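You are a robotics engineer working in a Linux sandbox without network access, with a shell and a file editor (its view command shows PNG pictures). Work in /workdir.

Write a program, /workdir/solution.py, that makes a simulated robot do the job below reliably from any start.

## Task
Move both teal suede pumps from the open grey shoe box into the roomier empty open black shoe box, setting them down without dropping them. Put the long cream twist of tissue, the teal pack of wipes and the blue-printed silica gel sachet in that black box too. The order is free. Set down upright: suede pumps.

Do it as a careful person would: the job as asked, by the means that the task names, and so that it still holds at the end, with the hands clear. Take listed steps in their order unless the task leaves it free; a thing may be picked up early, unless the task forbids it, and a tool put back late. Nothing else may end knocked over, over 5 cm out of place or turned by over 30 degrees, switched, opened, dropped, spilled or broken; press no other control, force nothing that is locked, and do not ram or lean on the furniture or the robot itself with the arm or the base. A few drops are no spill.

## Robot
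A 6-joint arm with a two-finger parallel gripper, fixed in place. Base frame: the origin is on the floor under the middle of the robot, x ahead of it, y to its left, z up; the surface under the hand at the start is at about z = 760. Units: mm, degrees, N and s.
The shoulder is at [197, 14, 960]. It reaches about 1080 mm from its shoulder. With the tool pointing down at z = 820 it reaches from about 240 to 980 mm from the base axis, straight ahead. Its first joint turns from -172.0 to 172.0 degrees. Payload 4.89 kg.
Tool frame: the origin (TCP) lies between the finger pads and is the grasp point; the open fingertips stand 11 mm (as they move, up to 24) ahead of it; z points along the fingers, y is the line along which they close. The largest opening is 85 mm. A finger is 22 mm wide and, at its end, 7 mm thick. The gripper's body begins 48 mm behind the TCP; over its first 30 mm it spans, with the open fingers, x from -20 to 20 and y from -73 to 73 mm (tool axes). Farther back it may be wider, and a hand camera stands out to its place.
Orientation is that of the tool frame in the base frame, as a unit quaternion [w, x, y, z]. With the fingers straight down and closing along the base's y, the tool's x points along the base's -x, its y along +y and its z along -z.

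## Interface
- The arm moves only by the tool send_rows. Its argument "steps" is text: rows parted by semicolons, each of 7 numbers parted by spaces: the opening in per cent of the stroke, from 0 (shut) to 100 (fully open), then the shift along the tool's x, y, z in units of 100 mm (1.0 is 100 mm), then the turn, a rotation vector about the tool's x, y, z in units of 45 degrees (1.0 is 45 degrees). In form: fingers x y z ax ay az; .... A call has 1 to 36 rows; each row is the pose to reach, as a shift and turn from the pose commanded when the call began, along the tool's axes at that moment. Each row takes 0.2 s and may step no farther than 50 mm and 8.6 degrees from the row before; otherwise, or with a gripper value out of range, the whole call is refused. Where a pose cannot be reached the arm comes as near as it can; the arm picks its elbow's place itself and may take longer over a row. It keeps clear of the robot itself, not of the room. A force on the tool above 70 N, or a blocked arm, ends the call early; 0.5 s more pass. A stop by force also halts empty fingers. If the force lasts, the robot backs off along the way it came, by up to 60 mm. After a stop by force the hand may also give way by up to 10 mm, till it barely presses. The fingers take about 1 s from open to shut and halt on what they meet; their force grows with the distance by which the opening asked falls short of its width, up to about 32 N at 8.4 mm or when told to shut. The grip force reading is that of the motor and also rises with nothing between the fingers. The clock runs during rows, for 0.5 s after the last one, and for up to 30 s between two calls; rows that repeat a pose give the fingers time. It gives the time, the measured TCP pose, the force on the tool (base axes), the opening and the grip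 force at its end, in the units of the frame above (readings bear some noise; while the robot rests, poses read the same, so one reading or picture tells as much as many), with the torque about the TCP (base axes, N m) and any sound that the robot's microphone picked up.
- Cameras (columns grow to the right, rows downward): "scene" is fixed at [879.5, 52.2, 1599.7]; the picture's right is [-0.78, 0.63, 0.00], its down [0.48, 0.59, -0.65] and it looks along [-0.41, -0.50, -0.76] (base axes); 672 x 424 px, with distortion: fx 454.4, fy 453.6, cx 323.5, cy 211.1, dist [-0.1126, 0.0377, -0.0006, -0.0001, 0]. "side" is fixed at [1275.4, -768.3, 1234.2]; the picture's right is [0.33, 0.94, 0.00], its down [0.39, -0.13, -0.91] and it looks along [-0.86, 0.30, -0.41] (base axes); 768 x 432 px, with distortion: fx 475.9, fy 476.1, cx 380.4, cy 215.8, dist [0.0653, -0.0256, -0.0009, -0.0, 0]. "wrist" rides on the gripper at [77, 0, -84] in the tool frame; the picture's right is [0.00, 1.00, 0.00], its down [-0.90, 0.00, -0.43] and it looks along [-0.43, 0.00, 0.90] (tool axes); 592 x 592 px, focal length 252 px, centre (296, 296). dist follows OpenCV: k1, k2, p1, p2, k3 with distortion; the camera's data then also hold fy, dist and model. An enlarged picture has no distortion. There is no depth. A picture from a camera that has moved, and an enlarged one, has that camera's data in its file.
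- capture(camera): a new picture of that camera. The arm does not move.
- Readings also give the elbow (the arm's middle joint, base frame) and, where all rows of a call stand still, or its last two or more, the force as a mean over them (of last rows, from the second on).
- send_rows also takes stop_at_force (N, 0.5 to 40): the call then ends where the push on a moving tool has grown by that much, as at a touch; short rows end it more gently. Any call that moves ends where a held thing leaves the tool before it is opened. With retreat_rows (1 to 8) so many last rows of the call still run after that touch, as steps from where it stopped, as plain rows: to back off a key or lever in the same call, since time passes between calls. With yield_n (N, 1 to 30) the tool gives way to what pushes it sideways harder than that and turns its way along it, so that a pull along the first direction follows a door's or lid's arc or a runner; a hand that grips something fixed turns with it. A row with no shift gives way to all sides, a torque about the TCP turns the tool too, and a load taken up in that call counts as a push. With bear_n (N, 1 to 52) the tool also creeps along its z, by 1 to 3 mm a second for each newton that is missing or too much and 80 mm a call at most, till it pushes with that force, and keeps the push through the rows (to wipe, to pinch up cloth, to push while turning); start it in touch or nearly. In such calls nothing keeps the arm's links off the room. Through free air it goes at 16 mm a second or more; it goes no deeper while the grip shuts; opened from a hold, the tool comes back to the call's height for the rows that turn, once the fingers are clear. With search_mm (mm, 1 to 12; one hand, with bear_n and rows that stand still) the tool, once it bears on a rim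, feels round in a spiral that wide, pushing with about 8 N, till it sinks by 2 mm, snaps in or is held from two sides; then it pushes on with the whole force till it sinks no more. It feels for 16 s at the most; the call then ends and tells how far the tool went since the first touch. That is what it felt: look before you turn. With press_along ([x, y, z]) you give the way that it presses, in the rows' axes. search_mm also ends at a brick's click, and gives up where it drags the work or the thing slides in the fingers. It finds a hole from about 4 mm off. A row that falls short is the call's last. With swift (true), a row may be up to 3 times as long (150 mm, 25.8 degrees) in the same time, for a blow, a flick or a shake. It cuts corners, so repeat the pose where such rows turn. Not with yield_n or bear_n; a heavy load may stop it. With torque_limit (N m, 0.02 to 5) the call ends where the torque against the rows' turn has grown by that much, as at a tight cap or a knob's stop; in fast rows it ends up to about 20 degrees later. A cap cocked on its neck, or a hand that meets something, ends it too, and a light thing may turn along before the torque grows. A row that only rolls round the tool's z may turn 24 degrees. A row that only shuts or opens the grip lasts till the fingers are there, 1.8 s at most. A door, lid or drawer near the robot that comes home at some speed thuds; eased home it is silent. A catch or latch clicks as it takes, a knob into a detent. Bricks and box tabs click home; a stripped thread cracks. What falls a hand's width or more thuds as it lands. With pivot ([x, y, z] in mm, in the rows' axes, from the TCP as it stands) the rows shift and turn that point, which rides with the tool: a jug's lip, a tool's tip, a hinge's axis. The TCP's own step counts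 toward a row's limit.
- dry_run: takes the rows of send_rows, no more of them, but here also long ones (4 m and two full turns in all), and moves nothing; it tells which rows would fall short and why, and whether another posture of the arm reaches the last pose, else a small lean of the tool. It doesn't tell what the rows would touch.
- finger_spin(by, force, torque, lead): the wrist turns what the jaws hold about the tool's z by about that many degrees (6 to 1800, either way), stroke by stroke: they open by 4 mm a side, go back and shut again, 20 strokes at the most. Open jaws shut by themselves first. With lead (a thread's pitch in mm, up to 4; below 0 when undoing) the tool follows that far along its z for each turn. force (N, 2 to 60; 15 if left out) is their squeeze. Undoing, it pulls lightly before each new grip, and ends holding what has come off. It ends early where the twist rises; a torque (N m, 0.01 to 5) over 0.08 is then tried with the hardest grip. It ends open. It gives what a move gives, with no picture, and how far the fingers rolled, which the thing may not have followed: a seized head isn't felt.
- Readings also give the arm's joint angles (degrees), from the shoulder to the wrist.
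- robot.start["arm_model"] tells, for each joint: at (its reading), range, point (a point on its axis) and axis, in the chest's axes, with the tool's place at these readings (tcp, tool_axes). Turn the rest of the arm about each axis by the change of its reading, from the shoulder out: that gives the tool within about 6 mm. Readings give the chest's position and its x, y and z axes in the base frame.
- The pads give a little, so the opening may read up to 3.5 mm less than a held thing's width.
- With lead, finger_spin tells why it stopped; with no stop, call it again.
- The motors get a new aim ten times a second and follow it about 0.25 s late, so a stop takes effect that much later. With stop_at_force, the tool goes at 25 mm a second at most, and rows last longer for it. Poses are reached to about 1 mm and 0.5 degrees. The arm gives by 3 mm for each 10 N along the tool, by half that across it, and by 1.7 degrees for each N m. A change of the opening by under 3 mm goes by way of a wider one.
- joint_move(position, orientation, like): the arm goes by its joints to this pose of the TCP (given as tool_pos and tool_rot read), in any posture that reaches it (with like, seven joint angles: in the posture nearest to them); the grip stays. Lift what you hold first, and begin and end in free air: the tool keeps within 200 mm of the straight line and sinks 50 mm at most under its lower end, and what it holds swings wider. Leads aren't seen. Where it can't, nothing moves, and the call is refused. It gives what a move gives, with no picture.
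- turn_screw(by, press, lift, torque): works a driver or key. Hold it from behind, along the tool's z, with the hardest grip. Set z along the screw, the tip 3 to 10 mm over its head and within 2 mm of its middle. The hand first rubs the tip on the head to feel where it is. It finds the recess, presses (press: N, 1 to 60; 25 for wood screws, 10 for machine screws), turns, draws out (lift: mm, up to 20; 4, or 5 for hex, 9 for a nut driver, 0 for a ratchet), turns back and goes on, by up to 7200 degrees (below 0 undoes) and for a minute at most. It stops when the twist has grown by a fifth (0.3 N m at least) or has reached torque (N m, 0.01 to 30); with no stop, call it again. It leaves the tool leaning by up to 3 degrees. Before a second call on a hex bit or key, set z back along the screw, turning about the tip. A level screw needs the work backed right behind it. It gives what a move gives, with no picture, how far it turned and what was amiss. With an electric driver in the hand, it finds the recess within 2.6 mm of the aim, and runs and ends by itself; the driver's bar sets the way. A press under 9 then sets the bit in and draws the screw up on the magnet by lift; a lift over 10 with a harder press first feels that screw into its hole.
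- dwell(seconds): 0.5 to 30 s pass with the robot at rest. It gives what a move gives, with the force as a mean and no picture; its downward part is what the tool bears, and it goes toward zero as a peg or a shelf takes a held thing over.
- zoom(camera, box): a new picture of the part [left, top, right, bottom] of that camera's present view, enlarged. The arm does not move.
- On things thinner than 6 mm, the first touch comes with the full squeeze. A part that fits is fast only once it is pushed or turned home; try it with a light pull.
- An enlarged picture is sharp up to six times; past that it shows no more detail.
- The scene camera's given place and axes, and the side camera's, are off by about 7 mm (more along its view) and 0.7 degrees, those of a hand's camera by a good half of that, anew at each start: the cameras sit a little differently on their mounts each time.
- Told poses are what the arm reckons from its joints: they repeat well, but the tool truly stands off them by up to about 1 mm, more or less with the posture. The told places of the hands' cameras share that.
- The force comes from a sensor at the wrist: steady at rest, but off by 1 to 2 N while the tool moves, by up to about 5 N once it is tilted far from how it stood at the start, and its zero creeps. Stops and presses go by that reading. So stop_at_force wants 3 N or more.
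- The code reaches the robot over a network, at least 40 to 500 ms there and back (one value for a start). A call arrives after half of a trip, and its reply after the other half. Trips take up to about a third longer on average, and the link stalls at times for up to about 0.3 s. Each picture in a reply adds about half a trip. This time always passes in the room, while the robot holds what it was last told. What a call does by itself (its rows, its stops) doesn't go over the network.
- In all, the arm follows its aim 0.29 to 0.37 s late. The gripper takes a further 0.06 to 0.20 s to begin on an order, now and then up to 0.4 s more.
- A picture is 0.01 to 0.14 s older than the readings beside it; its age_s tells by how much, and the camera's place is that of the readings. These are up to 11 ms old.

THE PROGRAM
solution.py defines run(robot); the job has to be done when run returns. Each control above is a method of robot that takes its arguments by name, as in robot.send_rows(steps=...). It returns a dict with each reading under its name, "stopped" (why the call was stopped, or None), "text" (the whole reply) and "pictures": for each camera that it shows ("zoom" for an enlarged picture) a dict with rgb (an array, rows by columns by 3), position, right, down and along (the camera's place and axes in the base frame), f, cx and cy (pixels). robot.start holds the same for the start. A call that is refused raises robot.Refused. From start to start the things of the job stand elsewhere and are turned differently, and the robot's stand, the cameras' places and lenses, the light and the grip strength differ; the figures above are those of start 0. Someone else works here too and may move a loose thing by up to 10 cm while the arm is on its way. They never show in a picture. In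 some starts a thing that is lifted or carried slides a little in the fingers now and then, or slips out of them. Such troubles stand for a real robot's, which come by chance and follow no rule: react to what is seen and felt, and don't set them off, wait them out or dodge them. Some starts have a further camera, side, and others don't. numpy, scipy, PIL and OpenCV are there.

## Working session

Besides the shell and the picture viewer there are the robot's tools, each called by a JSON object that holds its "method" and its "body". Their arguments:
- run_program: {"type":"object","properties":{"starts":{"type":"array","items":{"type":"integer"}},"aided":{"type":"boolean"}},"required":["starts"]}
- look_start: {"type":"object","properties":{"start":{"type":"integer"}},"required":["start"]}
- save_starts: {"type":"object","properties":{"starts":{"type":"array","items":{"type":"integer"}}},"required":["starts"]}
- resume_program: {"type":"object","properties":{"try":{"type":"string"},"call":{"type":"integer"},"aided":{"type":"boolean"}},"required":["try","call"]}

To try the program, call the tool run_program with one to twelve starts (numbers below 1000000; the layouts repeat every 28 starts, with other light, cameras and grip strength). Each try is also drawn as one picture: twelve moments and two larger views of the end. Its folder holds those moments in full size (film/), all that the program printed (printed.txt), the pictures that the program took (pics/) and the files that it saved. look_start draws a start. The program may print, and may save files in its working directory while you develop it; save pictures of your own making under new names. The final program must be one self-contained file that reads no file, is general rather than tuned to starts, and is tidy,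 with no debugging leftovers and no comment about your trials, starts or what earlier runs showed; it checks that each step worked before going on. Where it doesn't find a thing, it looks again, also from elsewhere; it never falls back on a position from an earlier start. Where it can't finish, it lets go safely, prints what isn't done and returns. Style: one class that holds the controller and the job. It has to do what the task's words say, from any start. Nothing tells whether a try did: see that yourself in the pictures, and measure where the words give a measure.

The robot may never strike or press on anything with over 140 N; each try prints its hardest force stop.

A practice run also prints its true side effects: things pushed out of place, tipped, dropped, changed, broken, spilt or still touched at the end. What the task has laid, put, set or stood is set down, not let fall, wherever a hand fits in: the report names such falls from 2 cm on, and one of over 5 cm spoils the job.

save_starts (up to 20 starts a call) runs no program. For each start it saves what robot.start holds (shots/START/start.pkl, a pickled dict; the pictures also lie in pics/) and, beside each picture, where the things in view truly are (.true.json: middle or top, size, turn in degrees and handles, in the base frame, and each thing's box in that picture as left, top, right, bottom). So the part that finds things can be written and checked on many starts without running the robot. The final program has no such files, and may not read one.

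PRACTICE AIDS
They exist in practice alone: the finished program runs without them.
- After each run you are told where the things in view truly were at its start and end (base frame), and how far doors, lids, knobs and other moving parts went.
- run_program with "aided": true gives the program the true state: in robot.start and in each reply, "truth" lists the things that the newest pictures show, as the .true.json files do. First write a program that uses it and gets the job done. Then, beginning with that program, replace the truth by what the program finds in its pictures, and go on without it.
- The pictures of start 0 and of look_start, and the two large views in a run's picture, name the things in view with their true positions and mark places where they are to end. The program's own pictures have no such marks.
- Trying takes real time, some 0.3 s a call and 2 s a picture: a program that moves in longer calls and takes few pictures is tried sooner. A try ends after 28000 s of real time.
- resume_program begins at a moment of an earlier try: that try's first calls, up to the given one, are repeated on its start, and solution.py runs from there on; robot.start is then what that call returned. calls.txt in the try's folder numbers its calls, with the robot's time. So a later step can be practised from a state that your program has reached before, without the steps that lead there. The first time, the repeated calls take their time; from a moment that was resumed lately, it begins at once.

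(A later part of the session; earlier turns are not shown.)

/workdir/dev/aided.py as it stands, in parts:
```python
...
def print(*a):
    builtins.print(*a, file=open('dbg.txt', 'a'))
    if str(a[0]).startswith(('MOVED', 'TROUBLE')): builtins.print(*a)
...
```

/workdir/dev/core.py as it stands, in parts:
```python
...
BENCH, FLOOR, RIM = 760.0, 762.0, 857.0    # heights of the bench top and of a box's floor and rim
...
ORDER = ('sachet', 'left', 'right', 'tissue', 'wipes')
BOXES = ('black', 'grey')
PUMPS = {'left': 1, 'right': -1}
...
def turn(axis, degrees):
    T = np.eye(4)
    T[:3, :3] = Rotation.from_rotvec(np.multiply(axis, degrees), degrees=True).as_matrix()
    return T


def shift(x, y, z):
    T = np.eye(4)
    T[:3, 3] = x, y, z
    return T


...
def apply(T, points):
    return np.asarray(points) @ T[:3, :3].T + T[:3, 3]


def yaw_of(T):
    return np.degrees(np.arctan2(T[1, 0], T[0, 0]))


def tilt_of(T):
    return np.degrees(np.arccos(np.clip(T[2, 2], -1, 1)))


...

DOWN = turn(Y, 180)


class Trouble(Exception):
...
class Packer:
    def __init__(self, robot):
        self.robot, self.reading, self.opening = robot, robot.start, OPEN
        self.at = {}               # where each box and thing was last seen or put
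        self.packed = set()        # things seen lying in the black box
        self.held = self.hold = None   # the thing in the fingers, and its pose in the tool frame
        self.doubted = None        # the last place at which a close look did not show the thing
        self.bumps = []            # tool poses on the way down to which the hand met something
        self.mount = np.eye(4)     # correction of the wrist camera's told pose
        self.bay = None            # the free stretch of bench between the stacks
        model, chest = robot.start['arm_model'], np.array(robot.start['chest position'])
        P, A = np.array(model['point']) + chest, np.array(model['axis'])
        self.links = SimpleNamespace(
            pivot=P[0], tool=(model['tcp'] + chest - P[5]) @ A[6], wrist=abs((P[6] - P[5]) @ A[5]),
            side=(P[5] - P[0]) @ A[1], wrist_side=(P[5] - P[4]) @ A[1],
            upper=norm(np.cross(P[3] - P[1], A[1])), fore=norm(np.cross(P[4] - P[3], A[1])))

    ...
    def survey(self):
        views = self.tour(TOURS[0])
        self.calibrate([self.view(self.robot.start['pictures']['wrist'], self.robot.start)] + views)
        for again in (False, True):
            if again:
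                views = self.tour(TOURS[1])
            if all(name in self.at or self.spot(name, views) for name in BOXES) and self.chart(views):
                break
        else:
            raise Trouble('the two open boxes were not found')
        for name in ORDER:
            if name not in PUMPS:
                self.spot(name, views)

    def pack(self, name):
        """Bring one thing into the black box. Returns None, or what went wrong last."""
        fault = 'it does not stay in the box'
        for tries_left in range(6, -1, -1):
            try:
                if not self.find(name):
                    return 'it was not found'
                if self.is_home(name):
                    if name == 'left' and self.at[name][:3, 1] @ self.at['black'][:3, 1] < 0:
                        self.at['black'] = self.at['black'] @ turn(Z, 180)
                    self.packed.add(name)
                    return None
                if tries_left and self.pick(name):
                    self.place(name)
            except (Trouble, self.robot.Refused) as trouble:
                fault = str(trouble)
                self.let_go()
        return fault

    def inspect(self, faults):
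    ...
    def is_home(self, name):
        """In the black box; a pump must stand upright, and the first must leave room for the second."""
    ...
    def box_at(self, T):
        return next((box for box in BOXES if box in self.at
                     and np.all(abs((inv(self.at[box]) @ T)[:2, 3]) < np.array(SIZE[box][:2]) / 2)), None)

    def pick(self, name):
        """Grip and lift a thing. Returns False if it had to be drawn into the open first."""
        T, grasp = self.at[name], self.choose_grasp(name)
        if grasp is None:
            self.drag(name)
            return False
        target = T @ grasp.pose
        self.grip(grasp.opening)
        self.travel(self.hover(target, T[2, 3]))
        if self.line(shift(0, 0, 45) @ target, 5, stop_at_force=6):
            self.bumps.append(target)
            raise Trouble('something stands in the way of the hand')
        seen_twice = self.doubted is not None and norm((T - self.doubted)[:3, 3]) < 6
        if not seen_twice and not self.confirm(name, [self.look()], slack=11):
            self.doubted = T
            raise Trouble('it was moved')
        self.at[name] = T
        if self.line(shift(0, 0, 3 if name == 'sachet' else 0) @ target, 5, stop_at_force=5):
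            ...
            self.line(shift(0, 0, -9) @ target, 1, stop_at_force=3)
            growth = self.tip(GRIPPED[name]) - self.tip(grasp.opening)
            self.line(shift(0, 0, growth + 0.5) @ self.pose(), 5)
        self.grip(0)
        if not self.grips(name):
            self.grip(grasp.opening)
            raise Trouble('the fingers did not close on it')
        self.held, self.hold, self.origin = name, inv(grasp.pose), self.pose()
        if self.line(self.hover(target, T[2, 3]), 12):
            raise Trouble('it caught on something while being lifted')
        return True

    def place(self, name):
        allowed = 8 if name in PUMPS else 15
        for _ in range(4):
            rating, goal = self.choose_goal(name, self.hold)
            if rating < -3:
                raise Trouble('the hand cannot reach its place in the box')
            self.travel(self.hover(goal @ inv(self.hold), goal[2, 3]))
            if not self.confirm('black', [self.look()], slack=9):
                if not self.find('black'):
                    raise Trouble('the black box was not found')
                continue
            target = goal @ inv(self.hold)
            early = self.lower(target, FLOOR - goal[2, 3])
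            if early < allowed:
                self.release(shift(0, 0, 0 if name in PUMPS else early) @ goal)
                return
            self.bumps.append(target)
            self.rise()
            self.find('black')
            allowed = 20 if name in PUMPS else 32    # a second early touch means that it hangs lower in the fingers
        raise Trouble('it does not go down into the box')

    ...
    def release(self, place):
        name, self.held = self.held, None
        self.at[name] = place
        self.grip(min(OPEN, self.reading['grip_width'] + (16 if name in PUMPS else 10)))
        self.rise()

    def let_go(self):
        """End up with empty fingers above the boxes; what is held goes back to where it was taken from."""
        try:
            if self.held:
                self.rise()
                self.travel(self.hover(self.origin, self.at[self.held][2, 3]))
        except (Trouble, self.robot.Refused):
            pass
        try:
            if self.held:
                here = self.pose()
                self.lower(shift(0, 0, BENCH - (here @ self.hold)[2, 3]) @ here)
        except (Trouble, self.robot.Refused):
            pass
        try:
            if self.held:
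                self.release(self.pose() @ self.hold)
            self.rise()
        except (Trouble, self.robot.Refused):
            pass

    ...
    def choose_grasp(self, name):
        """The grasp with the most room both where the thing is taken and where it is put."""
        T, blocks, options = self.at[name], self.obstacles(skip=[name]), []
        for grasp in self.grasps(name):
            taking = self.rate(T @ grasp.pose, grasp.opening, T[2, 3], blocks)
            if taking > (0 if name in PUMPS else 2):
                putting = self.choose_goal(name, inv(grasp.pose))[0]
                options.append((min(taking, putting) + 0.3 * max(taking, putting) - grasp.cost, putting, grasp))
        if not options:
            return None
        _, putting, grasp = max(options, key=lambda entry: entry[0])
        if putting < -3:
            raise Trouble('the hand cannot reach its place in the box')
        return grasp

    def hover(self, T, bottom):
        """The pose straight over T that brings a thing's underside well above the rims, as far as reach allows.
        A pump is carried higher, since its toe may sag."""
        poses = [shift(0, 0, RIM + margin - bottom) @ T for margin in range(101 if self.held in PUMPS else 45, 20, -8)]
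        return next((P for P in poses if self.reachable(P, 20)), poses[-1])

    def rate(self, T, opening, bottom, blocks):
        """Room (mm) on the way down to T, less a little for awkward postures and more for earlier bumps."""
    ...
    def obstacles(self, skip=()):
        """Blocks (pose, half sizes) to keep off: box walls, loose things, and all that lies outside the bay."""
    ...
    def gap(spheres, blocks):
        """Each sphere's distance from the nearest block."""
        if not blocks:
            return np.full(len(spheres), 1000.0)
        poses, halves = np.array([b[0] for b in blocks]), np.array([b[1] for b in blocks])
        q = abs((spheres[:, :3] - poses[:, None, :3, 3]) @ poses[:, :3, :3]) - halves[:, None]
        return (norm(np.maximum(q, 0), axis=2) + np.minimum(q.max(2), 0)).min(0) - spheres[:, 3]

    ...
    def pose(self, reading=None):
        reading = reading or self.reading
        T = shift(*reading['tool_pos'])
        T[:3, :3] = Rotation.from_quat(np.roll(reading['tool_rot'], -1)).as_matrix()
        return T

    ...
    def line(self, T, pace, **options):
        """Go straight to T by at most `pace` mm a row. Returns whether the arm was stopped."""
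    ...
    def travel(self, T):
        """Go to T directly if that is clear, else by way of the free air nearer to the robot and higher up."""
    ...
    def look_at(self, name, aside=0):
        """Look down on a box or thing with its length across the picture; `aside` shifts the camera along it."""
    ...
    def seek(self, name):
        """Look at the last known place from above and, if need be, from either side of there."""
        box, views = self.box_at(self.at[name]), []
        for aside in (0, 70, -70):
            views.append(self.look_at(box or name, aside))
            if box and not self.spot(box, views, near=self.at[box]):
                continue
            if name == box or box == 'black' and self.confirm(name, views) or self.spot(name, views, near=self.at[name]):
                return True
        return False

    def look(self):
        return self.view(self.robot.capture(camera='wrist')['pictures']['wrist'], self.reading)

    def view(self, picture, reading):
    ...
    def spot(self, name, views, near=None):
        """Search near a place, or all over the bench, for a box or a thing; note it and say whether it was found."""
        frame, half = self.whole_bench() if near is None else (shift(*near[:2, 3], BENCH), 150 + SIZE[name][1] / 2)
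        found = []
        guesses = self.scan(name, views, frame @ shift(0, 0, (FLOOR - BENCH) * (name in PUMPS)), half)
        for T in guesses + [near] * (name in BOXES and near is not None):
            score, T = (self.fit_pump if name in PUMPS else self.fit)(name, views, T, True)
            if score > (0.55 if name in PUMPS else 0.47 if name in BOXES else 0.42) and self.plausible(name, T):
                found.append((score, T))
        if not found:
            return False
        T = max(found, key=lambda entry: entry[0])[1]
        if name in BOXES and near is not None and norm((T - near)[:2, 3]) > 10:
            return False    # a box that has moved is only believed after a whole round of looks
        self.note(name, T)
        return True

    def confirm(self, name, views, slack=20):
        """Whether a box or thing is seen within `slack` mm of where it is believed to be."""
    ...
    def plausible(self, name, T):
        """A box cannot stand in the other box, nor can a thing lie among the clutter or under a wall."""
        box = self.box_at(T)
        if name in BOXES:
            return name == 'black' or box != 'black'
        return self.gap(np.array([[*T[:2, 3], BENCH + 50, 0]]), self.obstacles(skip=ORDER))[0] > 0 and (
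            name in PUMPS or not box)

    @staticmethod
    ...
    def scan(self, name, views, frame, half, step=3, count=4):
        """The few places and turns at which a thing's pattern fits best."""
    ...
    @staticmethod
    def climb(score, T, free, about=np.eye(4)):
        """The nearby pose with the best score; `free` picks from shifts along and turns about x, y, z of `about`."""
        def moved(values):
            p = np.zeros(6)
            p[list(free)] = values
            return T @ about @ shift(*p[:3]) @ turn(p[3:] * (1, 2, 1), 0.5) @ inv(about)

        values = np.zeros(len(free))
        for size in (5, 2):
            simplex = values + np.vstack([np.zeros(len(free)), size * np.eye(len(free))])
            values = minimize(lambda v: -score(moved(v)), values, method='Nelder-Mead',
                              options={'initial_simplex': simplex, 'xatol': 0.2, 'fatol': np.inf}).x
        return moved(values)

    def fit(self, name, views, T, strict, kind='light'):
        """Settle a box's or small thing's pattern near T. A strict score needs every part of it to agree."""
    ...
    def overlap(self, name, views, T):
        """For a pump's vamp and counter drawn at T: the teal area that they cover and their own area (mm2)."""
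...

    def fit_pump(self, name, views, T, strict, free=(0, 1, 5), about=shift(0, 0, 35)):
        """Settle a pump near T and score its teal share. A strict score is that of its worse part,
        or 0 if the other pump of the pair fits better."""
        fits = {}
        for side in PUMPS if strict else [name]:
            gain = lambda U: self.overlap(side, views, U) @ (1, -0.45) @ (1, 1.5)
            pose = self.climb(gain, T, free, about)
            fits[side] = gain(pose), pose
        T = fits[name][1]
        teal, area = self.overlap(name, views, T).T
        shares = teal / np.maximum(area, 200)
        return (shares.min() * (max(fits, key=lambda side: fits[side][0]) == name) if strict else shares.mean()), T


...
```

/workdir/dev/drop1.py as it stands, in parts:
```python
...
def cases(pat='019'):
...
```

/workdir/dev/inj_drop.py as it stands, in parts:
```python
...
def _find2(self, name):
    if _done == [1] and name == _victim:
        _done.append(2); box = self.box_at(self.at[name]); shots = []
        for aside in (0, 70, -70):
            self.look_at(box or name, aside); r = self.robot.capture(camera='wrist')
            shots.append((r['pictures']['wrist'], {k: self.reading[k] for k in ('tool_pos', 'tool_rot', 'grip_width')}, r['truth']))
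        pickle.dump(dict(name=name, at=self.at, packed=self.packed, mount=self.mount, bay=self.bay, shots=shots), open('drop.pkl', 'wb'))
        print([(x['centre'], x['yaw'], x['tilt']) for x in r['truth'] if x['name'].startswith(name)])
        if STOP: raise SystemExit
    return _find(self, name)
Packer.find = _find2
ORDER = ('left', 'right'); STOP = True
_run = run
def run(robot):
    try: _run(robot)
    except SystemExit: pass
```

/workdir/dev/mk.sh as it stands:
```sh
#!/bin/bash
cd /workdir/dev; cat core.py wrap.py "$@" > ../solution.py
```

View /workdir/dev/t.png

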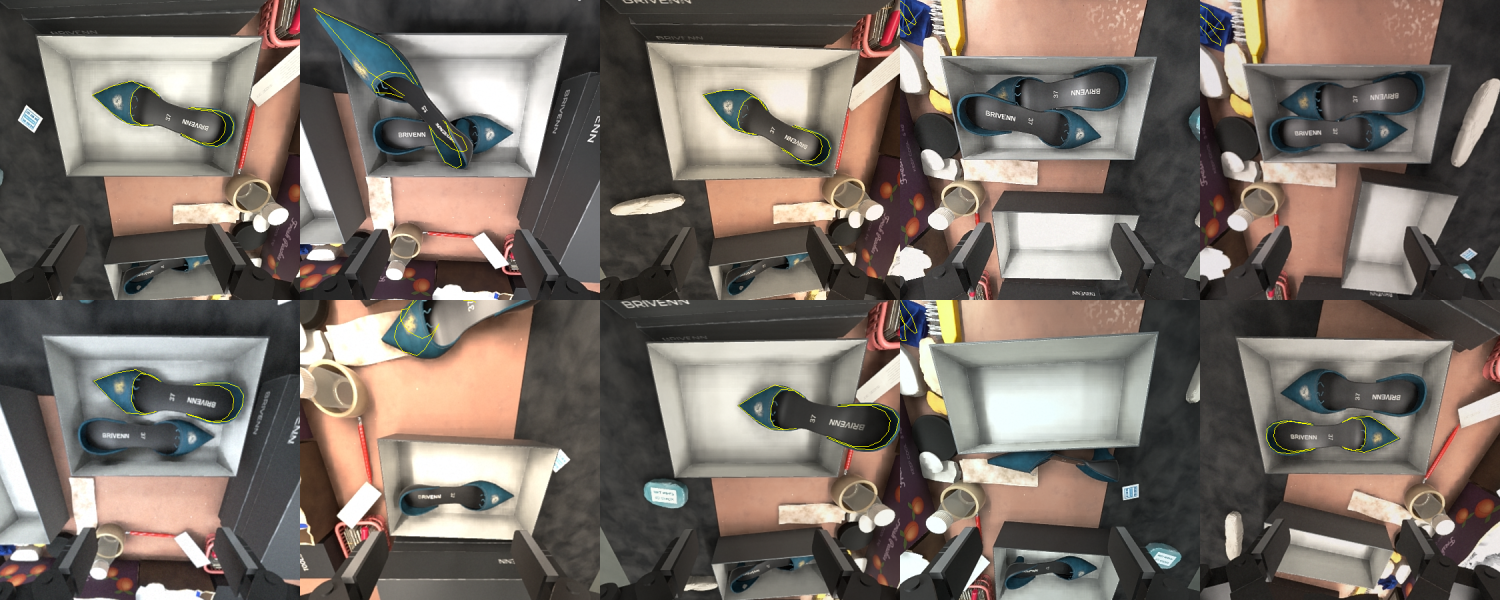

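```bash
cd /workdir/dev; python - <<'EOF'
s=open('core.py').read()
def rep(a,b):
    global s
    assert s.count(a)==1,(s.count(a),a); s=s.replace(a,b)
rep("""        self.doubted = None  ""","""        self.upset = set()         # things whose handling went wrong, so that they may lean
        self.doubted = None  """)
rep("""                fault = str(trouble)
                self.let_go()
        return fault""","""                fault = str(trouble)
                self.upset.add(name)
                self.let_go()
        return fault""")
rep("""        self.travel(self.hover(target, T[2, 3]))
        if self.line(shift(0, 0, 45) @ target, 5, stop_at_force=6):""","""        self.travel(self.hover(target))
        if self.line(T @ shift(0, 0, 45) @ grasp.pose, 5, stop_at_force=6):""")
rep("if self.line(self.hover(target, T[2, 3]), 12):","if self.line(self.hover(target), 12):")
rep("self.travel(self.hover(self.origin, self.at[self.held][2, 3]))","self.travel(self.hover(self.origin))")
rep("taking = self.rate(T @ grasp.pose, grasp.opening, T[2, 3], blocks)","taking = self.rate(T @ grasp.pose, grasp.opening, FLOOR, blocks)")
rep("def hover(self, T, bottom):","def hover(self, T, bottom=FLOOR):")
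rep("""                self.release(shift(0, 0, 0 if name in PUMPS else early) @ goal)
""","""                self.release(shift(0, 0, 0 if name in PUMPS else early) @ goal)
                self.upset.discard(name)
""")
rep("""        box, views = self.box_at(self.at[name]), []
        for aside in (0, 70, -70):
            views.append(self.look_at(box or name, aside))
            if box and not self.spot(box, views, near=self.at[box]):
                continue
            if name == box or box == 'black' and self.confirm(name, views) or self.spot(name, views, near=self.at[name]):
                return True
        return False
""","""        box, views = self.box_at(self.at[name]), []
        may_lean = name in PUMPS and (name in self.upset or box != 'grey')
        for aside in (0, 70, -70):
            views.append(self.look_at(box or name, aside))
            if box and not self.spot(box, views, near=self.at[box]) and not may_lean:
                continue
            if name == box or box == 'black' and not (may_lean and name in self.upset) and self.confirm(name, views):
                return True
            if (len(views) == 3 or not may_lean) and self.spot(name, views, near=self.at[name]):
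                return True
        return False
""")
rep("""        found = []
        guesses = self.scan(name, views, frame @ shift(0, 0, (FLOOR - BENCH) * (name in PUMPS)), half)
        for T in guesses + [near] * (name in BOXES and near is not None):
            score, T = (self.fit_pump if name in PUMPS else self.fit)(name, views, T, True)
            if score > (0.55 if name in PUMPS else 0.47 if name in BOXES else 0.42) and self.plausible(name, T):
                found.append((score, T))
        if not found:
""","""        if name not in PUMPS:
            guesses = self.scan(name, views, frame, half) + [near] * (name in BOXES and near is not None)
            fits = [self.fit(name, views, T, True) for T in guesses]
        elif len(views) < 3:
            guesses = self.scan(name, views, frame @ shift(0, 0, FLOOR - BENCH), half)
            fits = [self.fit_pump(name, views, T, True) for T in guesses]
        else:    # three views also tell how high a pump lies and how it leans
            guesses = [T @ MIDDLE @ turn(Y, roll) @ inv(MIDDLE) for height in (0, 45) for roll in (0, -50, 50)
                       for T in self.scan(name, views, frame @ shift(0, 0, height), half)]
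            fits = [self.fit_pump(name, views, T, True, range(6)) for T in guesses]
        least = 0.55 if name in PUMPS else 0.47 if name in BOXES else 0.42
        found = [(score, T) for score, T in fits if score > least and self.plausible(name, T)]
        if not found:
""")
rep("""DOWN = turn(Y, 180)
""","""DOWN = turn(Y, 180)
MIDDLE = shift(0, 0, 35)    # of a pump
""")
rep("def climb(score, T, free, about=np.eye(4)):","def climb(score, T, free, about=np.eye(4)):")
rep("free=(0, 1, 5), about=shift(0, 0, 35)):","free=(0, 1, 5)):")
rep("pose = self.climb(gain, T, free, about)","pose = self.climb(gain, T, free, MIDDLE)")
rep("""        \"\"\"A box cannot stand in the other box, nor can a thing lie among the clutter or under a wall.\"\"\"
        box = self.box_at(T)
        if name in BOXES:
            return name == 'black' or box != 'black'
        return self.gap(np.array([[*T[:2, 3], BENCH + 50, 0]]), self.obstacles(skip=ORDER))[0] > 0 and (
            name in PUMPS or not box)
""","""        \"\"\"Nothing can be where its twin is, among the clutter or under a wall; small things are not in a box yet.\"\"\"
        box = self.box_at(T)
        if name in BOXES:
            return name == 'black' or box != 'black'
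        if name in PUMPS and any(norm((T - self.at[twin])[:3, 3]) < 25 for twin in set(PUMPS) & self.packed - {name}):
            return False
        room = self.gap(np.array([[*T[:2, 3], T[2, 3] + 50, 0]]), self.obstacles(skip=ORDER))[0]
        return room > 0 and T[2, 3] > BENCH - 15 and (name in PUMPS or not box)
""")
open('core.py','w').write(s)
EOF
cat > drop3.py <<'EOF'
from drop1 import *
for d,P,n,views,t in cases():
    t0=time.time(); r=P.spot(n,views,near=P.at[n]); T=P.at[n]
    print(d,n,t['centre'],t['yaw'],t['tilt'],'%.0fs'%(time.time()-t0),r,end=' ')
    if r:
        print(apply(T,(5.5*PUMPS[n],0,41)).round(),round(yaw_of(T)),round(tilt_of(T)),'home',P.is_home(n),end=' ')
        try:
            g=P.choose_grasp(n); print(g and (g.pose[:3,3].round(),round(tilt_of(T@g.pose@DOWN)),P.rate(T@g.pose,26,FLOOR,P.obstacles(skip=[n]))),end='')
        except Trouble as e: print(e,end='')
    print()
EOF
python drop3.py
```

```text
019_start0 left [799.0, -435.0, 803.0] 28.0 0 14s True [ 799. -435.  804.] 28 1 home False (array([-26., -82.,  70.]), 14, np.float64(1.7961779427206679))
019_start1 right [591.0, -494.0, 842.0] 77.0 55 19s True [ 597. -446.  850.] 155 81 home False None
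019_start12 left [829.0, -486.0, 803.0] 18.0 0 17s True [ 829. -486.  803.] 18 0 home False None
019_start14 left [584.0, -689.0, 813.0] 36.0 10 16s True [ 583. -687.  812.] 37 9 home False (array([-26., -83.,  70.]), 17, np.float64(11.219751012623334))
019_start2 left [543.0, -712.0, 805.0] 50.0 4 22s True [ 542. -712.  805.] 50 4 home False (array([-26., -81.,  71.]), 19, np.float64(11.366129230135847))
019_start29 right [621.0, -420.0, 803.0] 128.0 0 15s True [ 622. -420.  801.] 128 1 home True (array([-26., -86.,  68.]), 1, 12.0)
019_start3 right [599.0, -547.0, 803.0] -121.0 1 18s False 
019_start6 left [797.0, -438.0, 839.0] 34.0 21 12s True [ 795. -440.  836.] 35 21 home False (array([-26., -86.,  68.]), 21, np.float64(5.078033228254981))
019_start7 right [614.0, -610.0, 798.0] -154.0 70 16s True [ 825. -420.  850.] -92 25 home False (array([-26., -86.,  68.]), 25, 12.0)
019_start9 right [632.0, -473.0, 803.0] -118.0 0 14s True [ 632. -473.  800.] -118 1 home True (array([-26., -86.,  68.]), 1, np.float64(10.35287070996231))
```

```bash
cd /workdir/dev; cat > drop4.py <<'EOF'
from drop1 import *
f=Packer.fit_pump
def g(s,n,v,T,st,free=(0,1,5)):
    r=f(s,n,v,T,st,free)
    if r[0]>0.55 and s.plausible(n,r[1]): o=s.overlap(n,v,r[1]); L.append((round(r[0],2),round(o@(1,-.45)@(1,1.5)),o[:,1].round(),apply(r[1],(0,0,41)).round(),round(yaw_of(r[1])),round(tilt_of(r[1]))))
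    return r
Packer.fit_pump=g
for d,P,n,views,t in cases():
    if d[9:] not in ('1','7','6','9'): continue
    L=[]; P.spot(n,views,near=P.at[n]); print(d,t['centre'],t['yaw'],t['tilt'])
    for l in sorted(L,key=lambda e:-e[0])[:7]: print('  ',*l)
EOF
python drop4.py
```

```text
019_start1 [591.0, -494.0, 842.0] 77.0 55
   0.72 2116 [3527. 2386.] [ 595. -445.  845.] 155 81
   0.7 3133 [4678. 2945.] [ 590. -493.  847.] 67 61
   0.69 3122 [4686. 2944.] [ 588. -493.  846.] 69 60
   0.62 2123 [2328. 2960.] [ 618. -434.  840.] 85 100
   0.55 1946 [2670. 3193.] [ 606. -485.  816.] 78 120
019_start6 [797.0, -438.0, 839.0] 34.0 21
   0.82 1707 [3025. 1010.] [ 791. -443.  836.] 35 21
   0.81 1713 [3028. 1024.] [ 791. -443.  835.] 34 20
   0.8 1709 [3047. 1045.] [ 792. -443.  835.] 33 20
019_start7 [614.0, -610.0, 798.0] -154.0 70
   0.62 468 [155. 904.] [ 825. -425.  847.] -92 25
   0.61 471 [146. 929.] [ 835. -419.  837.] -92 26
   0.56 1268 [ 355. 2478.] [ 840. -392.  806.] -131 41
019_start9 [632.0, -473.0, 803.0] -118.0 0
   0.79 2018 [3295. 1364.] [ 629. -478.  800.] -118 1
   0.79 2019 [3305. 1378.] [ 629. -478.  800.] -118 1
   0.79 2016 [3304. 1369.] [ 629. -478.  800.] -117 1
```

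```bash
cd /workdir/dev; python - <<'EOF'
s=open('core.py').read()
def rep(a,b):
    global s
    assert s.count(a)==1,(s.count(a),a); s=s.replace(a,b)
a=s.index("    def fit_pump("); b=s.index("\n\ndef run(robot)")
s=s[:a]+'''    def gain(self, name, views, T):
        """Teal covered by a pump drawn at T, less a charge for all the area that it covers."""
        return self.overlap(name, views, T) @ (1, -0.45) @ (1, 1.5)

    def fit_pump(self, name, views, T, strict, free=(0, 1, 5)):
        """Settle a pump near T and score its teal share. A strict score is that of its worse part,
        or 0 if the other pump of the pair fits better."""
        poses = {side: self.climb(lambda U: self.gain(side, views, U), T, free, MIDDLE)
                 for side in (PUMPS if strict else [name])}
        teal, area = self.overlap(name, views, poses[name]).T
        if not strict:
            return (teal / np.maximum(area, 200)).mean(), poses[name]
        better = max(poses, key=lambda side: self.gain(side, views, poses[side]))
        return (teal / np.maximum(area, (1500, 500))).min() * (better == name), poses[name]
'''+s[b:]
rep("""        T = max(found, key=lambda entry: entry[0])[1]
""","""        T = max(found, key=lambda entry: self.gain(name, views, entry[1]) if name in PUMPS else entry[0])[1]
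""")
open('core.py','w').write(s)
EOF
python drop3.py; sed -i 's/STOP = True/STOP = False/' inj_drop.py; python - <<'EOF'
s=open('/workdir/dev/inj_drop.py').read()
s=s.replace("if _done == [1] and name == _victim:","if STOP and _done == [1] and name == _victim:").replace("ORDER = ('left', 'right'); ","")
open('/workdir/dev/inj_drop.py','w').write(s)
EOF
./mk.sh inj_drop.py
```

```text
019_start0 left [799.0, -435.0, 803.0] 28.0 0 18s True [ 799. -435.  804.] 28 1 home False (array([-26., -82.,  70.]), 14, np.float64(1.7961779427206679))
019_start1 right [591.0, -494.0, 842.0] 77.0 55 20s True [ 588. -496.  843.] 67 61 home False None
019_start12 left [829.0, -486.0, 803.0] 18.0 0 20s True [ 829. -486.  803.] 18 0 home False None
019_start14 left [584.0, -689.0, 813.0] 36.0 10 25s True [ 584. -687.  814.] 36 10 home False (array([-26., -82.,  70.]), 21, 12.0)
019_start2 left [543.0, -712.0, 805.0] 50.0 4 23s True [ 543. -712.  804.] 50 4 home False (array([-26., -81.,  71.]), 19, np.float64(11.12457731343715))
019_start29 right [621.0, -420.0, 803.0] 128.0 0 14s True [ 622. -420.  802.] 128 2 home True (array([-26., -86.,  68.]), 2, 12.0)
019_start3 right [599.0, -547.0, 803.0] -121.0 1 19s False 
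019_start6 left [797.0, -438.0, 839.0] 34.0 21 19s True [ 796. -439.  836.] 34 20 home False (array([-26., -86.,  68.]), 20, np.float64(5.543661351912988))
019_start7 right [614.0, -610.0, 798.0] -154.0 70 19s False 
019_start9 right [632.0, -473.0, 803.0] -118.0 0 14s True [ 632. -473.  800.] -118 1 home True (array([-26., -86.,  68.]), 1, np.float64(10.355544189363698))
```

{"method": "run_program", "body": {"starts": [0,2,3,6,14,12], "aided": true}}

```text
start 0: the program ran to its end; ended at 353 s after 120 calls; force stops 0; side effects: none; picture: runs/020_start0/film.png
truly, at the start (base frame, mm): left suede pump middle [572.0, -668.0, 803.0], turned 52.0 degrees; black shoe box top [777.0, -425.0, 762.0], turned -138.0 degrees; right suede pump middle [542.0, -718.0, 803.0], turned -128.0 degrees; tissue twist middle [226.0, -541.0, 777.0], turned -150.0 degrees; leather pump box middle [777.0, -425.0, 809.0], turned -138.0 degrees; sealed wipes pack middle [435.0, -238.0, 773.0], turned 2.0 degrees; silica gel sachet middle [618.0, -257.0, 762.0], turned 89.0 degrees; shoe box lid middle [320.0, -874.0, 1088.0], turned -135.0 degrees; packed size 39 shoe box middle [320.0, -874.0, 1073.0], turned -135.0 degrees; shoe box lid middle [311.0, -880.0, 998.0], turned -135.0 degrees; shoe box middle [311.0, -880.0, 983.0], turned -135.0 degrees; shoe box lid middle [310.0, -884.0, 909.0], turned -135.0 degrees; shoe box middle [310.0, -884.0, 893.0], turned -135.0 degrees; shoe box lid middle [305.0, -886.0, 819.0], turned -136.0 degrees
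truly, at the end (base frame, mm): left suede pump middle [806.0, -400.0, 803.0], turned 39.0 degrees; black shoe box top [777.0, -427.0, 762.0], turned -138.0 degrees; right suede pump middle [748.0, -452.0, 803.0], turned -139.0 degrees; tissue twist middle [823.0, -427.0, 810.0], turned -52.0 degrees; leather pump box middle [777.0, -427.0, 809.0], turned -138.0 degrees; sealed wipes pack middle [756.0, -446.0, 801.0], turned 45.0 degrees; silica gel sachet middle [715.0, -421.0, 764.0], turned -138.0 degrees; bottle cap middle [813.0, -694.0, 877.0], turned -135.0 degrees; shoe box lid middle [923.0, -282.0, 909.0], turned -136.0 degrees; shoe box middle [923.0, -282.0, 893.0], turned -135.0 degrees; small bottle middle [813.0, -694.0, 821.0], turned -135.0 degrees; polishing rag middle [713.0, -681.0, 764.0], its own corners [[636.0, -642.0, 766.0], [675.0, -603.0, 766.0], [781.0, -720.0, 784.0], [747.0, -753.0, 772.0]], 34% lying open; pen middle [882.0, -609.0, 764.0], turned -137.0 degrees; tape roll middle [813.0, -694.0, 782.0], turned -135.0 degrees; shoe box lid middle [923.0, -279.0, 819.0], turned -136.0 degrees; shoe box middle [555.0, -694.0, 809.0], turned -131.0 degrees
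DROP left lower 15 36
T place ('left',) it slipped out of the fingers
Done: all five things lie in the black box and the pumps stand upright.

start 2: the program ran to its end; ended at 360 s after 117 calls; force stops 0; side effects: none; picture: runs/020_start2/film.png
truly, at the start (base frame, mm): left suede pump middle [536.0, -704.0, 803.0], turned 52.0 degrees; black shoe box top [614.0, -477.0, 762.0], turned 131.0 degrees; right suede pump middle [506.0, -753.0, 803.0], turned -128.0 degrees; tissue twist middle [342.0, -559.0, 777.0], turned 39.0 degrees; leather pump box middle [614.0, -477.0, 809.0], turned 131.0 degrees; sealed wipes pack middle [552.0, -172.0, 773.0], turned -174.0 degrees; silica gel sachet middle [487.0, -223.0, 762.0], turned 14.0 degrees; shoe box lid middle [285.0, -909.0, 1088.0], turned -135.0 degrees; packed size 39 shoe box middle [285.0, -910.0, 1073.0], turned -135.0 degrees; shoe box lid middle [276.0, -915.0, 998.0], turned -135.0 degrees; shoe box middle [276.0, -915.0, 983.0], turned -135.0 degrees
truly, at the end (base frame, mm): left suede pump middle [639.0, -508.0, 803.0], turned -52.0 degrees; black shoe box top [615.0, -477.0, 762.0], turned 131.0 degrees; right suede pump middle [588.0, -447.0, 803.0], turned 129.0 degrees; tissue twist middle [610.0, -524.0, 810.0], turned 38.0 degrees; leather pump box middle [615.0, -477.0, 809.0], turned 131.0 degrees; sealed wipes pack middle [593.0, -454.0, 801.0], turned 129.0 degrees; silica gel sachet middle [627.0, -423.0, 764.0], turned -49.0 degrees; bottle cap middle [778.0, -730.0, 877.0], turned -135.0 degrees; small bottle middle [778.0, -730.0, 821.0], turned -135.0 degrees; polishing rag middle [678.0, -716.0, 764.0], its own corners [[601.0, -677.0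, 766.0], [639.0, -639.0, 766.0], [746.0, -755.0, 784.0], [712.0, -788.0, 772.0]], 34% lying open; shoe box lid middle [888.0, -317.0, 909.0], turned -136.0 degrees; tape roll middle [778.0, -730.0, 782.0], turned -135.0 degrees; shoe box middle [520.0, -730.0, 809.0], turned -131.0 degrees; pen middle [847.0, -644.0, 764.0], turned -137.0 degrees; shoe box middle [888.0, -318.0, 893.0], turned -135.0 degrees; shoe box lid middle [887.0, -315.0, 819.0], turned -136.0 degrees
DROP left lift 3 11
T pick ('left',) it slipped out of the fingers
Done: all five things lie in the black box and the pumps stand upright.

start 3: the program ran to its end; ended at 508 s after 162 calls; force stops 0; side effects: none; picture: runs/020_start3/film.png
truly, at the start (base frame, mm): left suede pump middle [572.0, -597.0, 803.0], turned 52.0 degrees; black shoe box top [777.0, -354.0, 762.0], turned -137.0 degrees; right suede pump middle [542.0, -647.0, 803.0], turned -128.0 degrees; tissue twist middle [405.0, -286.0, 777.0], turned 15.0 degrees; leather pump box middle [777.0, -354.0, 809.0], turned -137.0 degrees; sealed wipes pack middle [503.0, -101.0, 773.0], turned 45.0 degrees; silica gel sachet middle [602.0, -233.0, 762.0], turned -85.0 degrees; packed size 39 shoe box middle [320.0, -804.0, 1073.0], turned -135.0 degrees; shoe box lid middle [320.0, -803.0, 1088.0], turned -135.0 degrees; shoe box lid middle [311.0, -809.0, 998.0], turned -135.0 degrees; shoe box middle [311.0, -809.0, 983.0], turned -135.0 degrees; shoe box lid middle [310.0, -813.0, 909.0], turned -135.0 degrees; shoe box middle [310.0, -813.0, 893.0], turned -135.0 degrees; shoe box lid middle [305.0, -815.0, 819.0], turned -136.0 degrees; shoe box middle [305.0, -815.0, 804.0], turned -136.0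 degrees
truly, at the end (base frame, mm): left suede pump middle [807.0, -329.0, 803.0], turned 41.0 degrees; black shoe box top [778.0, -352.0, 762.0], turned -138.0 degrees; right suede pump middle [749.0, -380.0, 821.0], turned -140.0 degrees; tissue twist middle [823.0, -352.0, 809.0], turned -55.0 degrees; leather pump box middle [778.0, -352.0, 809.0], turned -138.0 degrees; sealed wipes pack middle [755.0, -384.0, 775.0], turned 51.0 degrees; silica gel sachet middle [709.0, -347.0, 764.0], turned 43.0 degrees; bottle cap middle [813.0, -624.0, 877.0], turned -135.0 degrees; shoe box lid middle [923.0, -211.0, 909.0], turned -136.0 degrees; shoe box middle [923.0, -211.0, 893.0], turned -135.0 degrees; small bottle middle [813.0, -624.0, 821.0], turned -135.0 degrees; pen middle [882.0, -538.0, 764.0], turned -137.0 degrees; shoe box lid middle [923.0, -208.0, 819.0], turned -136.0 degrees; tape roll middle [813.0, -624.0, 782.0], turned -135.0 degrees; polishing rag middle [719.0, -626.0, 764.0], its own corners [[640.0, -588.0, 765.0], [679.0, -549.0, 764.0], [790.0, -661.0, 782.0], [754.0, -695.0, 776.0]], 34% lying open; hang tag middle [978.0, -479.0, 789.0], turned -178.0 degrees
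DROP right carry 11 15
T place ('right',) it slipped out of the fingers
T pick ('right',) the hand cannot reach its place in the box
Done: all five things lie in the black box and the pumps stand upright.

start 6: the program ran to its end; ended at 904 s after 303 calls; force stops 0; side effects: none; picture: runs/020_start6/film.png
truly, at the start (base frame, mm): left suede pump middle [536.0, -633.0, 803.0], turned 52.0 degrees; black shoe box top [742.0, -389.0, 762.0], turned -137.0 degrees; right suede pump middle [506.0, -682.0, 803.0], turned -128.0 degrees; tissue twist middle [270.0, -562.0, 777.0], turned -45.0 degrees; leather pump box middle [742.0, -389.0, 809.0], turned -137.0 degrees; sealed wipes pack middle [485.0, -343.0, 773.0], turned -55.0 degrees; silica gel sachet middle [719.0, -73.0, 762.0], turned -153.0 degrees; shoe box lid middle [888.0, -247.0, 909.0], turned -136.0 degrees; shoe box middle [888.0, -247.0, 893.0], turned -135.0 degrees
truly, at the end (base frame, mm): left suede pump middle [779.0, -365.0, 809.0], turned 35.0 degrees; black shoe box top [742.0, -395.0, 762.0], turned -138.0 degrees; right suede pump middle [710.0, -418.0, 803.0], turned -142.0 degrees; tissue twist middle [798.0, -392.0, 814.0], turned -48.0 degrees; leather pump box middle [742.0, -395.0, 809.0], turned -138.0 degrees; sealed wipes pack middle [745.0, -418.0, 806.0], turned 87.0 degrees; silica gel sachet middle [676.0, -387.0, 764.0], turned -48.0 degrees; bottle cap middle [778.0, -659.0, 877.0], turned -135.0 degrees; small bottle middle [778.0, -659.0, 821.0], turned -135.0 degrees; tape roll middle [778.0, -659.0, 782.0], turned -135.0 degrees; pen middle [847.0, -573.0, 764.0], turned -137.0 degrees; shoe box lid middle [888.0, -247.0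, 909.0], turned -136.0 degrees; polishing rag middle [678.0, -645.0, 764.0], its own corners [[601.0, -606.0, 766.0], [639.0, -568.0, 766.0], [746.0, -684.0, 784.0], [712.0, -717.0, 772.0]], 34% lying open; half insole middle [951.0, -662.0, 861.0], turned -137.0 degrees; hang tag middle [943.0, -515.0, 789.0], turned -178.0 degrees; hard-pressed paper ball middle [887.0, -727.0, 842.0], turned -135.0 degrees
DROP left lower 4 37
T place ('left',) it slipped out of the fingers
T place ('tissue',) the hand cannot reach its place in the box
T place ('tissue',) the hand cannot reach its place in the box
T place ('tissue',) the hand cannot reach its place in the box
T pick ('tissue',) the hand cannot reach its place in the box
T pick ('tissue',) the hand cannot reach its place in the box
T pick ('tissue',) the hand cannot reach its place in the box
Not done: pack of wipes (it was not found).

start 14: the program ran to its end; ended at 339 s after 117 calls; force stops 0; side effects: none; picture: runs/020_start14/film.png
truly, at the start (base frame, mm): left suede pump middle [572.0, -668.0, 803.0], turned 52.0 degrees; black shoe box top [704.0, -480.0, 762.0], turned -133.0 degrees; right suede pump middle [542.0, -718.0, 803.0], turned -128.0 degrees; tissue twist middle [366.0, -292.0, 777.0], turned 29.0 degrees; leather pump box middle [704.0, -480.0, 809.0], turned -133.0 degrees; sealed wipes pack middle [321.0, -471.0, 773.0], turned -81.0 degrees; silica gel sachet middle [664.0, -104.0, 762.0], turned 145.0 degrees
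truly, at the end (base frame, mm): left suede pump middle [734.0, -447.0, 803.0], turned 42.0 degrees; black shoe box top [703.0, -477.0, 762.0], turned -132.0 degrees; right suede pump middle [675.0, -507.0, 803.0], turned -135.0 degrees; tissue twist middle [751.0, -474.0, 809.0], turned 131.0 degrees; leather pump box middle [703.0, -477.0, 809.0], turned -132.0 degrees; sealed wipes pack middle [681.0, -499.0, 801.0], turned -135.0 degrees; silica gel sachet middle [757.0, -482.0, 764.0], turned 47.0 degrees; bottle cap middle [813.0, -694.0, 877.0], turned -135.0 degrees; shoe box middle [560.0, -698.0, 809.0], turned -132.0 degrees; polishing rag middle [713.0, -681.0, 764.0], its own corners [[636.0, -642.0, 766.0], [675.0, -603.0, 766.0], [781.0, -720.0, 784.0], [747.0, -752.0, 772.0]], 34% lying open; small bottle middle [813.0, -694.0, 821.0], turned -135.0 degrees; tape roll middle [813.0, -694.0, 782.0], turned -135.0 degrees; pen middle [882.0, -609.0, 764.0], turned -137.0 degrees; shoe box lid middle [923.0, -282.0, 909.0], turned -136.0 degrees; cotton pad middle [792.0, -788.0, 786.0], its own corners [[785.0, -768.0, 783.0], [771.0, -795.0, 794.0], [798.0, -809.0, 787.0], [815.0, -780.0, 778.0]], 100% lying open; polish tin lid middle [747.0, -808.0, 781.0], turned -135.0 degrees
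DROP left lift 11 13
T pick ('left',) it slipped out of the fingers
Done: all five things lie in the black box and the pumps stand upright.

start 12: the program ran to its end; ended at 332 s after 119 calls; force stops 0; side effects: none; picture: runs/020_start12/film.png
truly, at the start (base frame, mm): left suede pump middle [607.0, -703.0, 803.0], turned 52.0 degrees; black shoe box top [813.0, -460.0, 762.0], turned -137.0 degrees; right suede pump middle [577.0, -753.0, 803.0], turned -128.0 degrees; tissue twist middle [528.0, -408.0, 777.0], turned 138.0 degrees; leather pump box middle [813.0, -460.0, 809.0], turned -137.0 degrees; sealed wipes pack middle [533.0, -240.0, 773.0], turned -19.0 degrees; silica gel sachet middle [715.0, -91.0, 762.0], turned -32.0 degrees
truly, at the end (base frame, mm): left suede pump middle [842.0, -438.0, 803.0], turned 42.0 degrees; black shoe box top [815.0, -461.0, 762.0], turned -138.0 degrees; right suede pump middle [784.0, -490.0, 803.0], turned -140.0 degrees; tissue twist middle [858.0, -466.0, 810.0], turned 129.0 degrees; leather pump box middle [815.0, -461.0, 809.0], turned -138.0 degrees; sealed wipes pack middle [793.0, -482.0, 801.0], turned 45.0 degrees; bottle cap middle [849.0, -730.0, 877.0], turned -135.0 degrees; shoe box lid middle [959.0, -317.0, 909.0], turned -136.0 degrees; shoe box middle [958.0, -317.0, 893.0], turned -135.0 degrees; small bottle middle [849.0, -730.0, 821.0], turned -135.0 degrees; polishing rag middle [749.0, -716.0, 764.0], its own corners [[672.0, -677.0, 766.0], [710.0, -638.0, 766.0], [816.0, -755.0, 784.0], [783.0, -788.0, 772.0]], 34% lying open; shoe box lid middle [958.0, -314.0, 819.0], turned -136.0 degrees; pen middle [918.0, -644.0, 764.0], turned -137.0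 degrees; tape roll middle [849.0, -730.0, 782.0], turned -135.0 degrees; shoe box middle [591.0, -730.0, 809.0], turned -133.0 degrees; hang tag middle [1013.0, -585.0, 789.0], turned -178.0 degrees
DROP left lower 10 33
T place ('left',) it slipped out of the fingers
Done: all five things lie in the black box and the pumps stand upright.
```

```bash
cd /workdir/runs; f(){ grep -v "^ *\. \|LOOK\|^ *fit " $1/dbg.txt | awk '!/fit_pump/ || !/=> \(0\.[0-4]/' | sed 's/range(0, 6)//' | uniq | cut -c1-150; }; f 020_start3 | sed -n '/^pack right/,$p' | head -70; echo ------; f 020_start6 | sed -n '/^pack left/,/^pack tissue/p' | head -60
```

```text
pack right 
  find right 
    spot grey [1] near=<554 -623 760 y49 t0> => True
    fit_pump right [1] <538 -654 762 y-130 t0> True  => (0.75 <538 -652 762 y-128 t0>)
    fit_pump right [1] <613 -796 762 y-165 t0> True  => (0.66 <611 -791 762 y-166 t0>)
    spot right [1] near=<555 -624 760 y49 t0> => True
  pick right 
    choose_grasp right  => G<-26 -86 68 y-90 t0> o26 c3.0
    fit_pump right [1] <538 -652 762 y-128 t0> False  => (0.57 <540 -652 762 y-128 t0>)
    confirm right [1] slack=11 => True
  place right 
    send [4]  RAISED Trouble('it slipped out of the fingers')
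  place right  RAISED Trouble('it slipped out of the fingers')
  let_go  
  find right 
    fit_pump right [3] <845 -263 760 y-50 t0> True   => (0.66 <743 -200 567 y-60 t62>)
    spot right [3] near=<706 -461 762 y-135 t0> => False
    spot black [5]  => True
    spot grey [5]  => True
    fit_pump right [5] <751 -346 818 y45 t50> True   => (0.69 <805 -329 761 y37 t2>)
    spot right [5]  => False
    fit_pump right [3] <821 -211 760 y-45 t0> True   => (0.59 <741 -184 563 y-52 t60>)
    fit_pump right [3] <784 -344 773 y40 t50> True   => (0.74 <810 -325 753 y40 t2>)
    fit_pump right [3] <828 -242 773 y-50 t50> True   => (0.70 <806 -125 526 y147 t70>)
    spot right [3] near=<706 -461 762 y-135 t0> => False
    spot black [5]  => True
    spot grey [5]  => True
    spot right [5]  => False
    fit_pump right [3] <784 -344 773 y40 t50> True   => (0.69 <807 -321 754 y45 t13>)
    spot right [3] near=<706 -461 762 y-135 t0> => False
pack tissue 
  find tissue 
    spot tissue [1] near=<403 -287 760 y106 t0> => True
  pick tissue 
    choose_grasp tissue  => G<-0 -4 31 y90 t10> o52 c2.0
    confirm tissue [1] slack=11 => True
  place tissue 
    confirm black [1] slack=9 => True
    lower <819 -360 823 y130 t9> -30.00  => 3.72
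  find tissue 
    spot black [1] near=<775 -352 760 y42 t0> => True
    confirm tissue [1]  => True
pack wipes 
  find wipes 
    spot wipes [1] near=<503 -99 760 y136 t0> => True
  pick wipes 
    choose_grasp wipes  => G<0 0 24 y90 t0> o85 c0.0
    confirm wipes [1] slack=11 => True
  place wipes 
    confirm black [1] slack=9 => True
    lower <756 -373 816 y-138 t0> -30.00  => -5.07
  find wipes 
    spot black [1] near=<777 -353 760 y42 t0> => True
    confirm wipes [1]  => True
pack right 
  find right 
    fit_pump right [3] <611 -580 760 y-115 t0> True   => (0.73 <608 -581 758 y-118 t5>)
    fit_pump right [3] <600 -604 773 y-115 t50> True   => (0.73 <608 -582 758 y-117 t5>)
    fit_pump right [3] <544 -576 773 y75 t50> True   => (0.50 <548 -578 765 y59 t54>)
    fit_pump right [3] <711 -705 773 y-175 t50> True   => (0.74 <705 -681 529 y128 t65>)
    spot right [3] near=<706 -461 762 y-135 t0> => True
  pick right 
    choose_grasp right  RAISED Trouble('the hand cannot reach its place in the box')
  pick right  RAISED Trouble('the hand cannot reach its place in the box')
  let_go  
  find right 
    fit_pump right [3] <611 -583 760 y-120 t0> True   => (0.73 <609 -579 758 y-120 t3>)
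    fit_pump right [3] <519 -875 760 y110 t0> True   => (0.56 <623 -985 596 y-154 t47>)
    fit_pump right [3] <597 -606 773 y-120 t50> True   => (0.73 <609 -579 757 y-120 t3>)
    fit_pump right [3] <624 -560 773 y-120 t50> True   => (0.73 <609 -579 757 y-120 t3>)
------
pack left 
  find left 
    spot grey [1] near=<519 -657 760 y49 t0> => True
    fit_pump left [1] <527 -639 762 y55 t0> True  => (0.79 <531 -638 762 y52 t0>)
    fit_pump left [1] <582 -832 762 y-165 t0> True  => (0.66 <579 -825 762 y-164 t0>)
    spot left [1] near=<518 -659 760 y49 t0> => True
  pick left 
    choose_grasp left  => G<-26 -83 70 y90 t10> o26 c2.0
    fit_pump left [1] <531 -638 762 y52 t0> False  => (0.88 <532 -637 762 y53 t0>)
    confirm left [1] slack=11 => True
  place left 
    confirm black [1] slack=9 => True
    send [4] stop_at_force=6 RAISED Trouble('it slipped out of the fingers')
    lower <801 -447 832 y132 t10> 0.00  RAISED Trouble('it slipped out of the fingers')
  place left  RAISED Trouble('it slipped out of the fingers')
  let_go  
  find left 
    spot black [1] near=<740 -390 760 y42 t0> => True
    spot black [2] near=<745 -396 760 y42 t0> => True
    spot black [3] near=<745 -396 760 y42 t0> => True
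    spot left [3] near=<770 -374 762 y42 t0> => False
    spot black [5]  => False
    spot grey [5]  => True
    spot left [5]  => False
    spot black [1] near=<745 -396 760 y42 t0> => True
    spot black [2] near=<745 -396 760 y43 t0> => True
    spot black [3] near=<745 -396 760 y43 t0> => True
    spot left [3] near=<770 -374 762 y42 t0> => False
    spot black [5]  => False
    spot grey [5]  => True
    fit_pump left [5] <817 -454 805 y45 t0> True   => (0.71 <828 -455 800 y35 t21>)
    fit_pump left [5] <836 -435 818 y45 t50> True   => (0.71 <829 -456 799 y35 t21>)
    fit_pump left [5] <798 -473 818 y45 t50> True   => (0.71 <827 -456 801 y34 t22>)
    spot left [5]  => True
    spot black [1] near=<745 -396 760 y42 t0> => True
    spot black [2] near=<745 -396 760 y43 t0> => True
    spot black [3] near=<745 -396 760 y43 t0> => True
    spot left [3] near=<830 -456 799 y35 t21> => False
pack right 
  find right 
    spot grey [1] near=<520 -656 760 y49 t0> => True
    fit_pump right [1] <502 -689 762 y-130 t0> True  => (0.78 <501 -686 762 y-128 t0>)
    spot right [1] near=<519 -659 760 y49 t0> => True
  pick right 
    choose_grasp right  => G<-26 -86 68 y-90 t0> o26 c3.0
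    fit_pump right [1] <501 -686 762 y-128 t0> False  => (0.59 <504 -688 762 y-128 t0>)
    confirm right [1] slack=11 => True
  place right 
    confirm black [1] slack=9 => True
    lower <674 -345 830 y132 t0> 0.00  => 0.53
  find right 
    spot black [1] near=<745 -396 760 y42 t0> => True
    fit_pump right [1] <713 -425 762 y-138 t0> False  => (0.82 <712 -426 762 y-137 t0>)
    confirm right [1]  => True
pack tissue 
pack left 
  find left 
    spot black [1] near=<742 -392 760 y42 t0> => True
    spot black [2] near=<742 -392 760 y42 t0> => True
    spot black [3] near=<742 -392 760 y42 t0> => True
```

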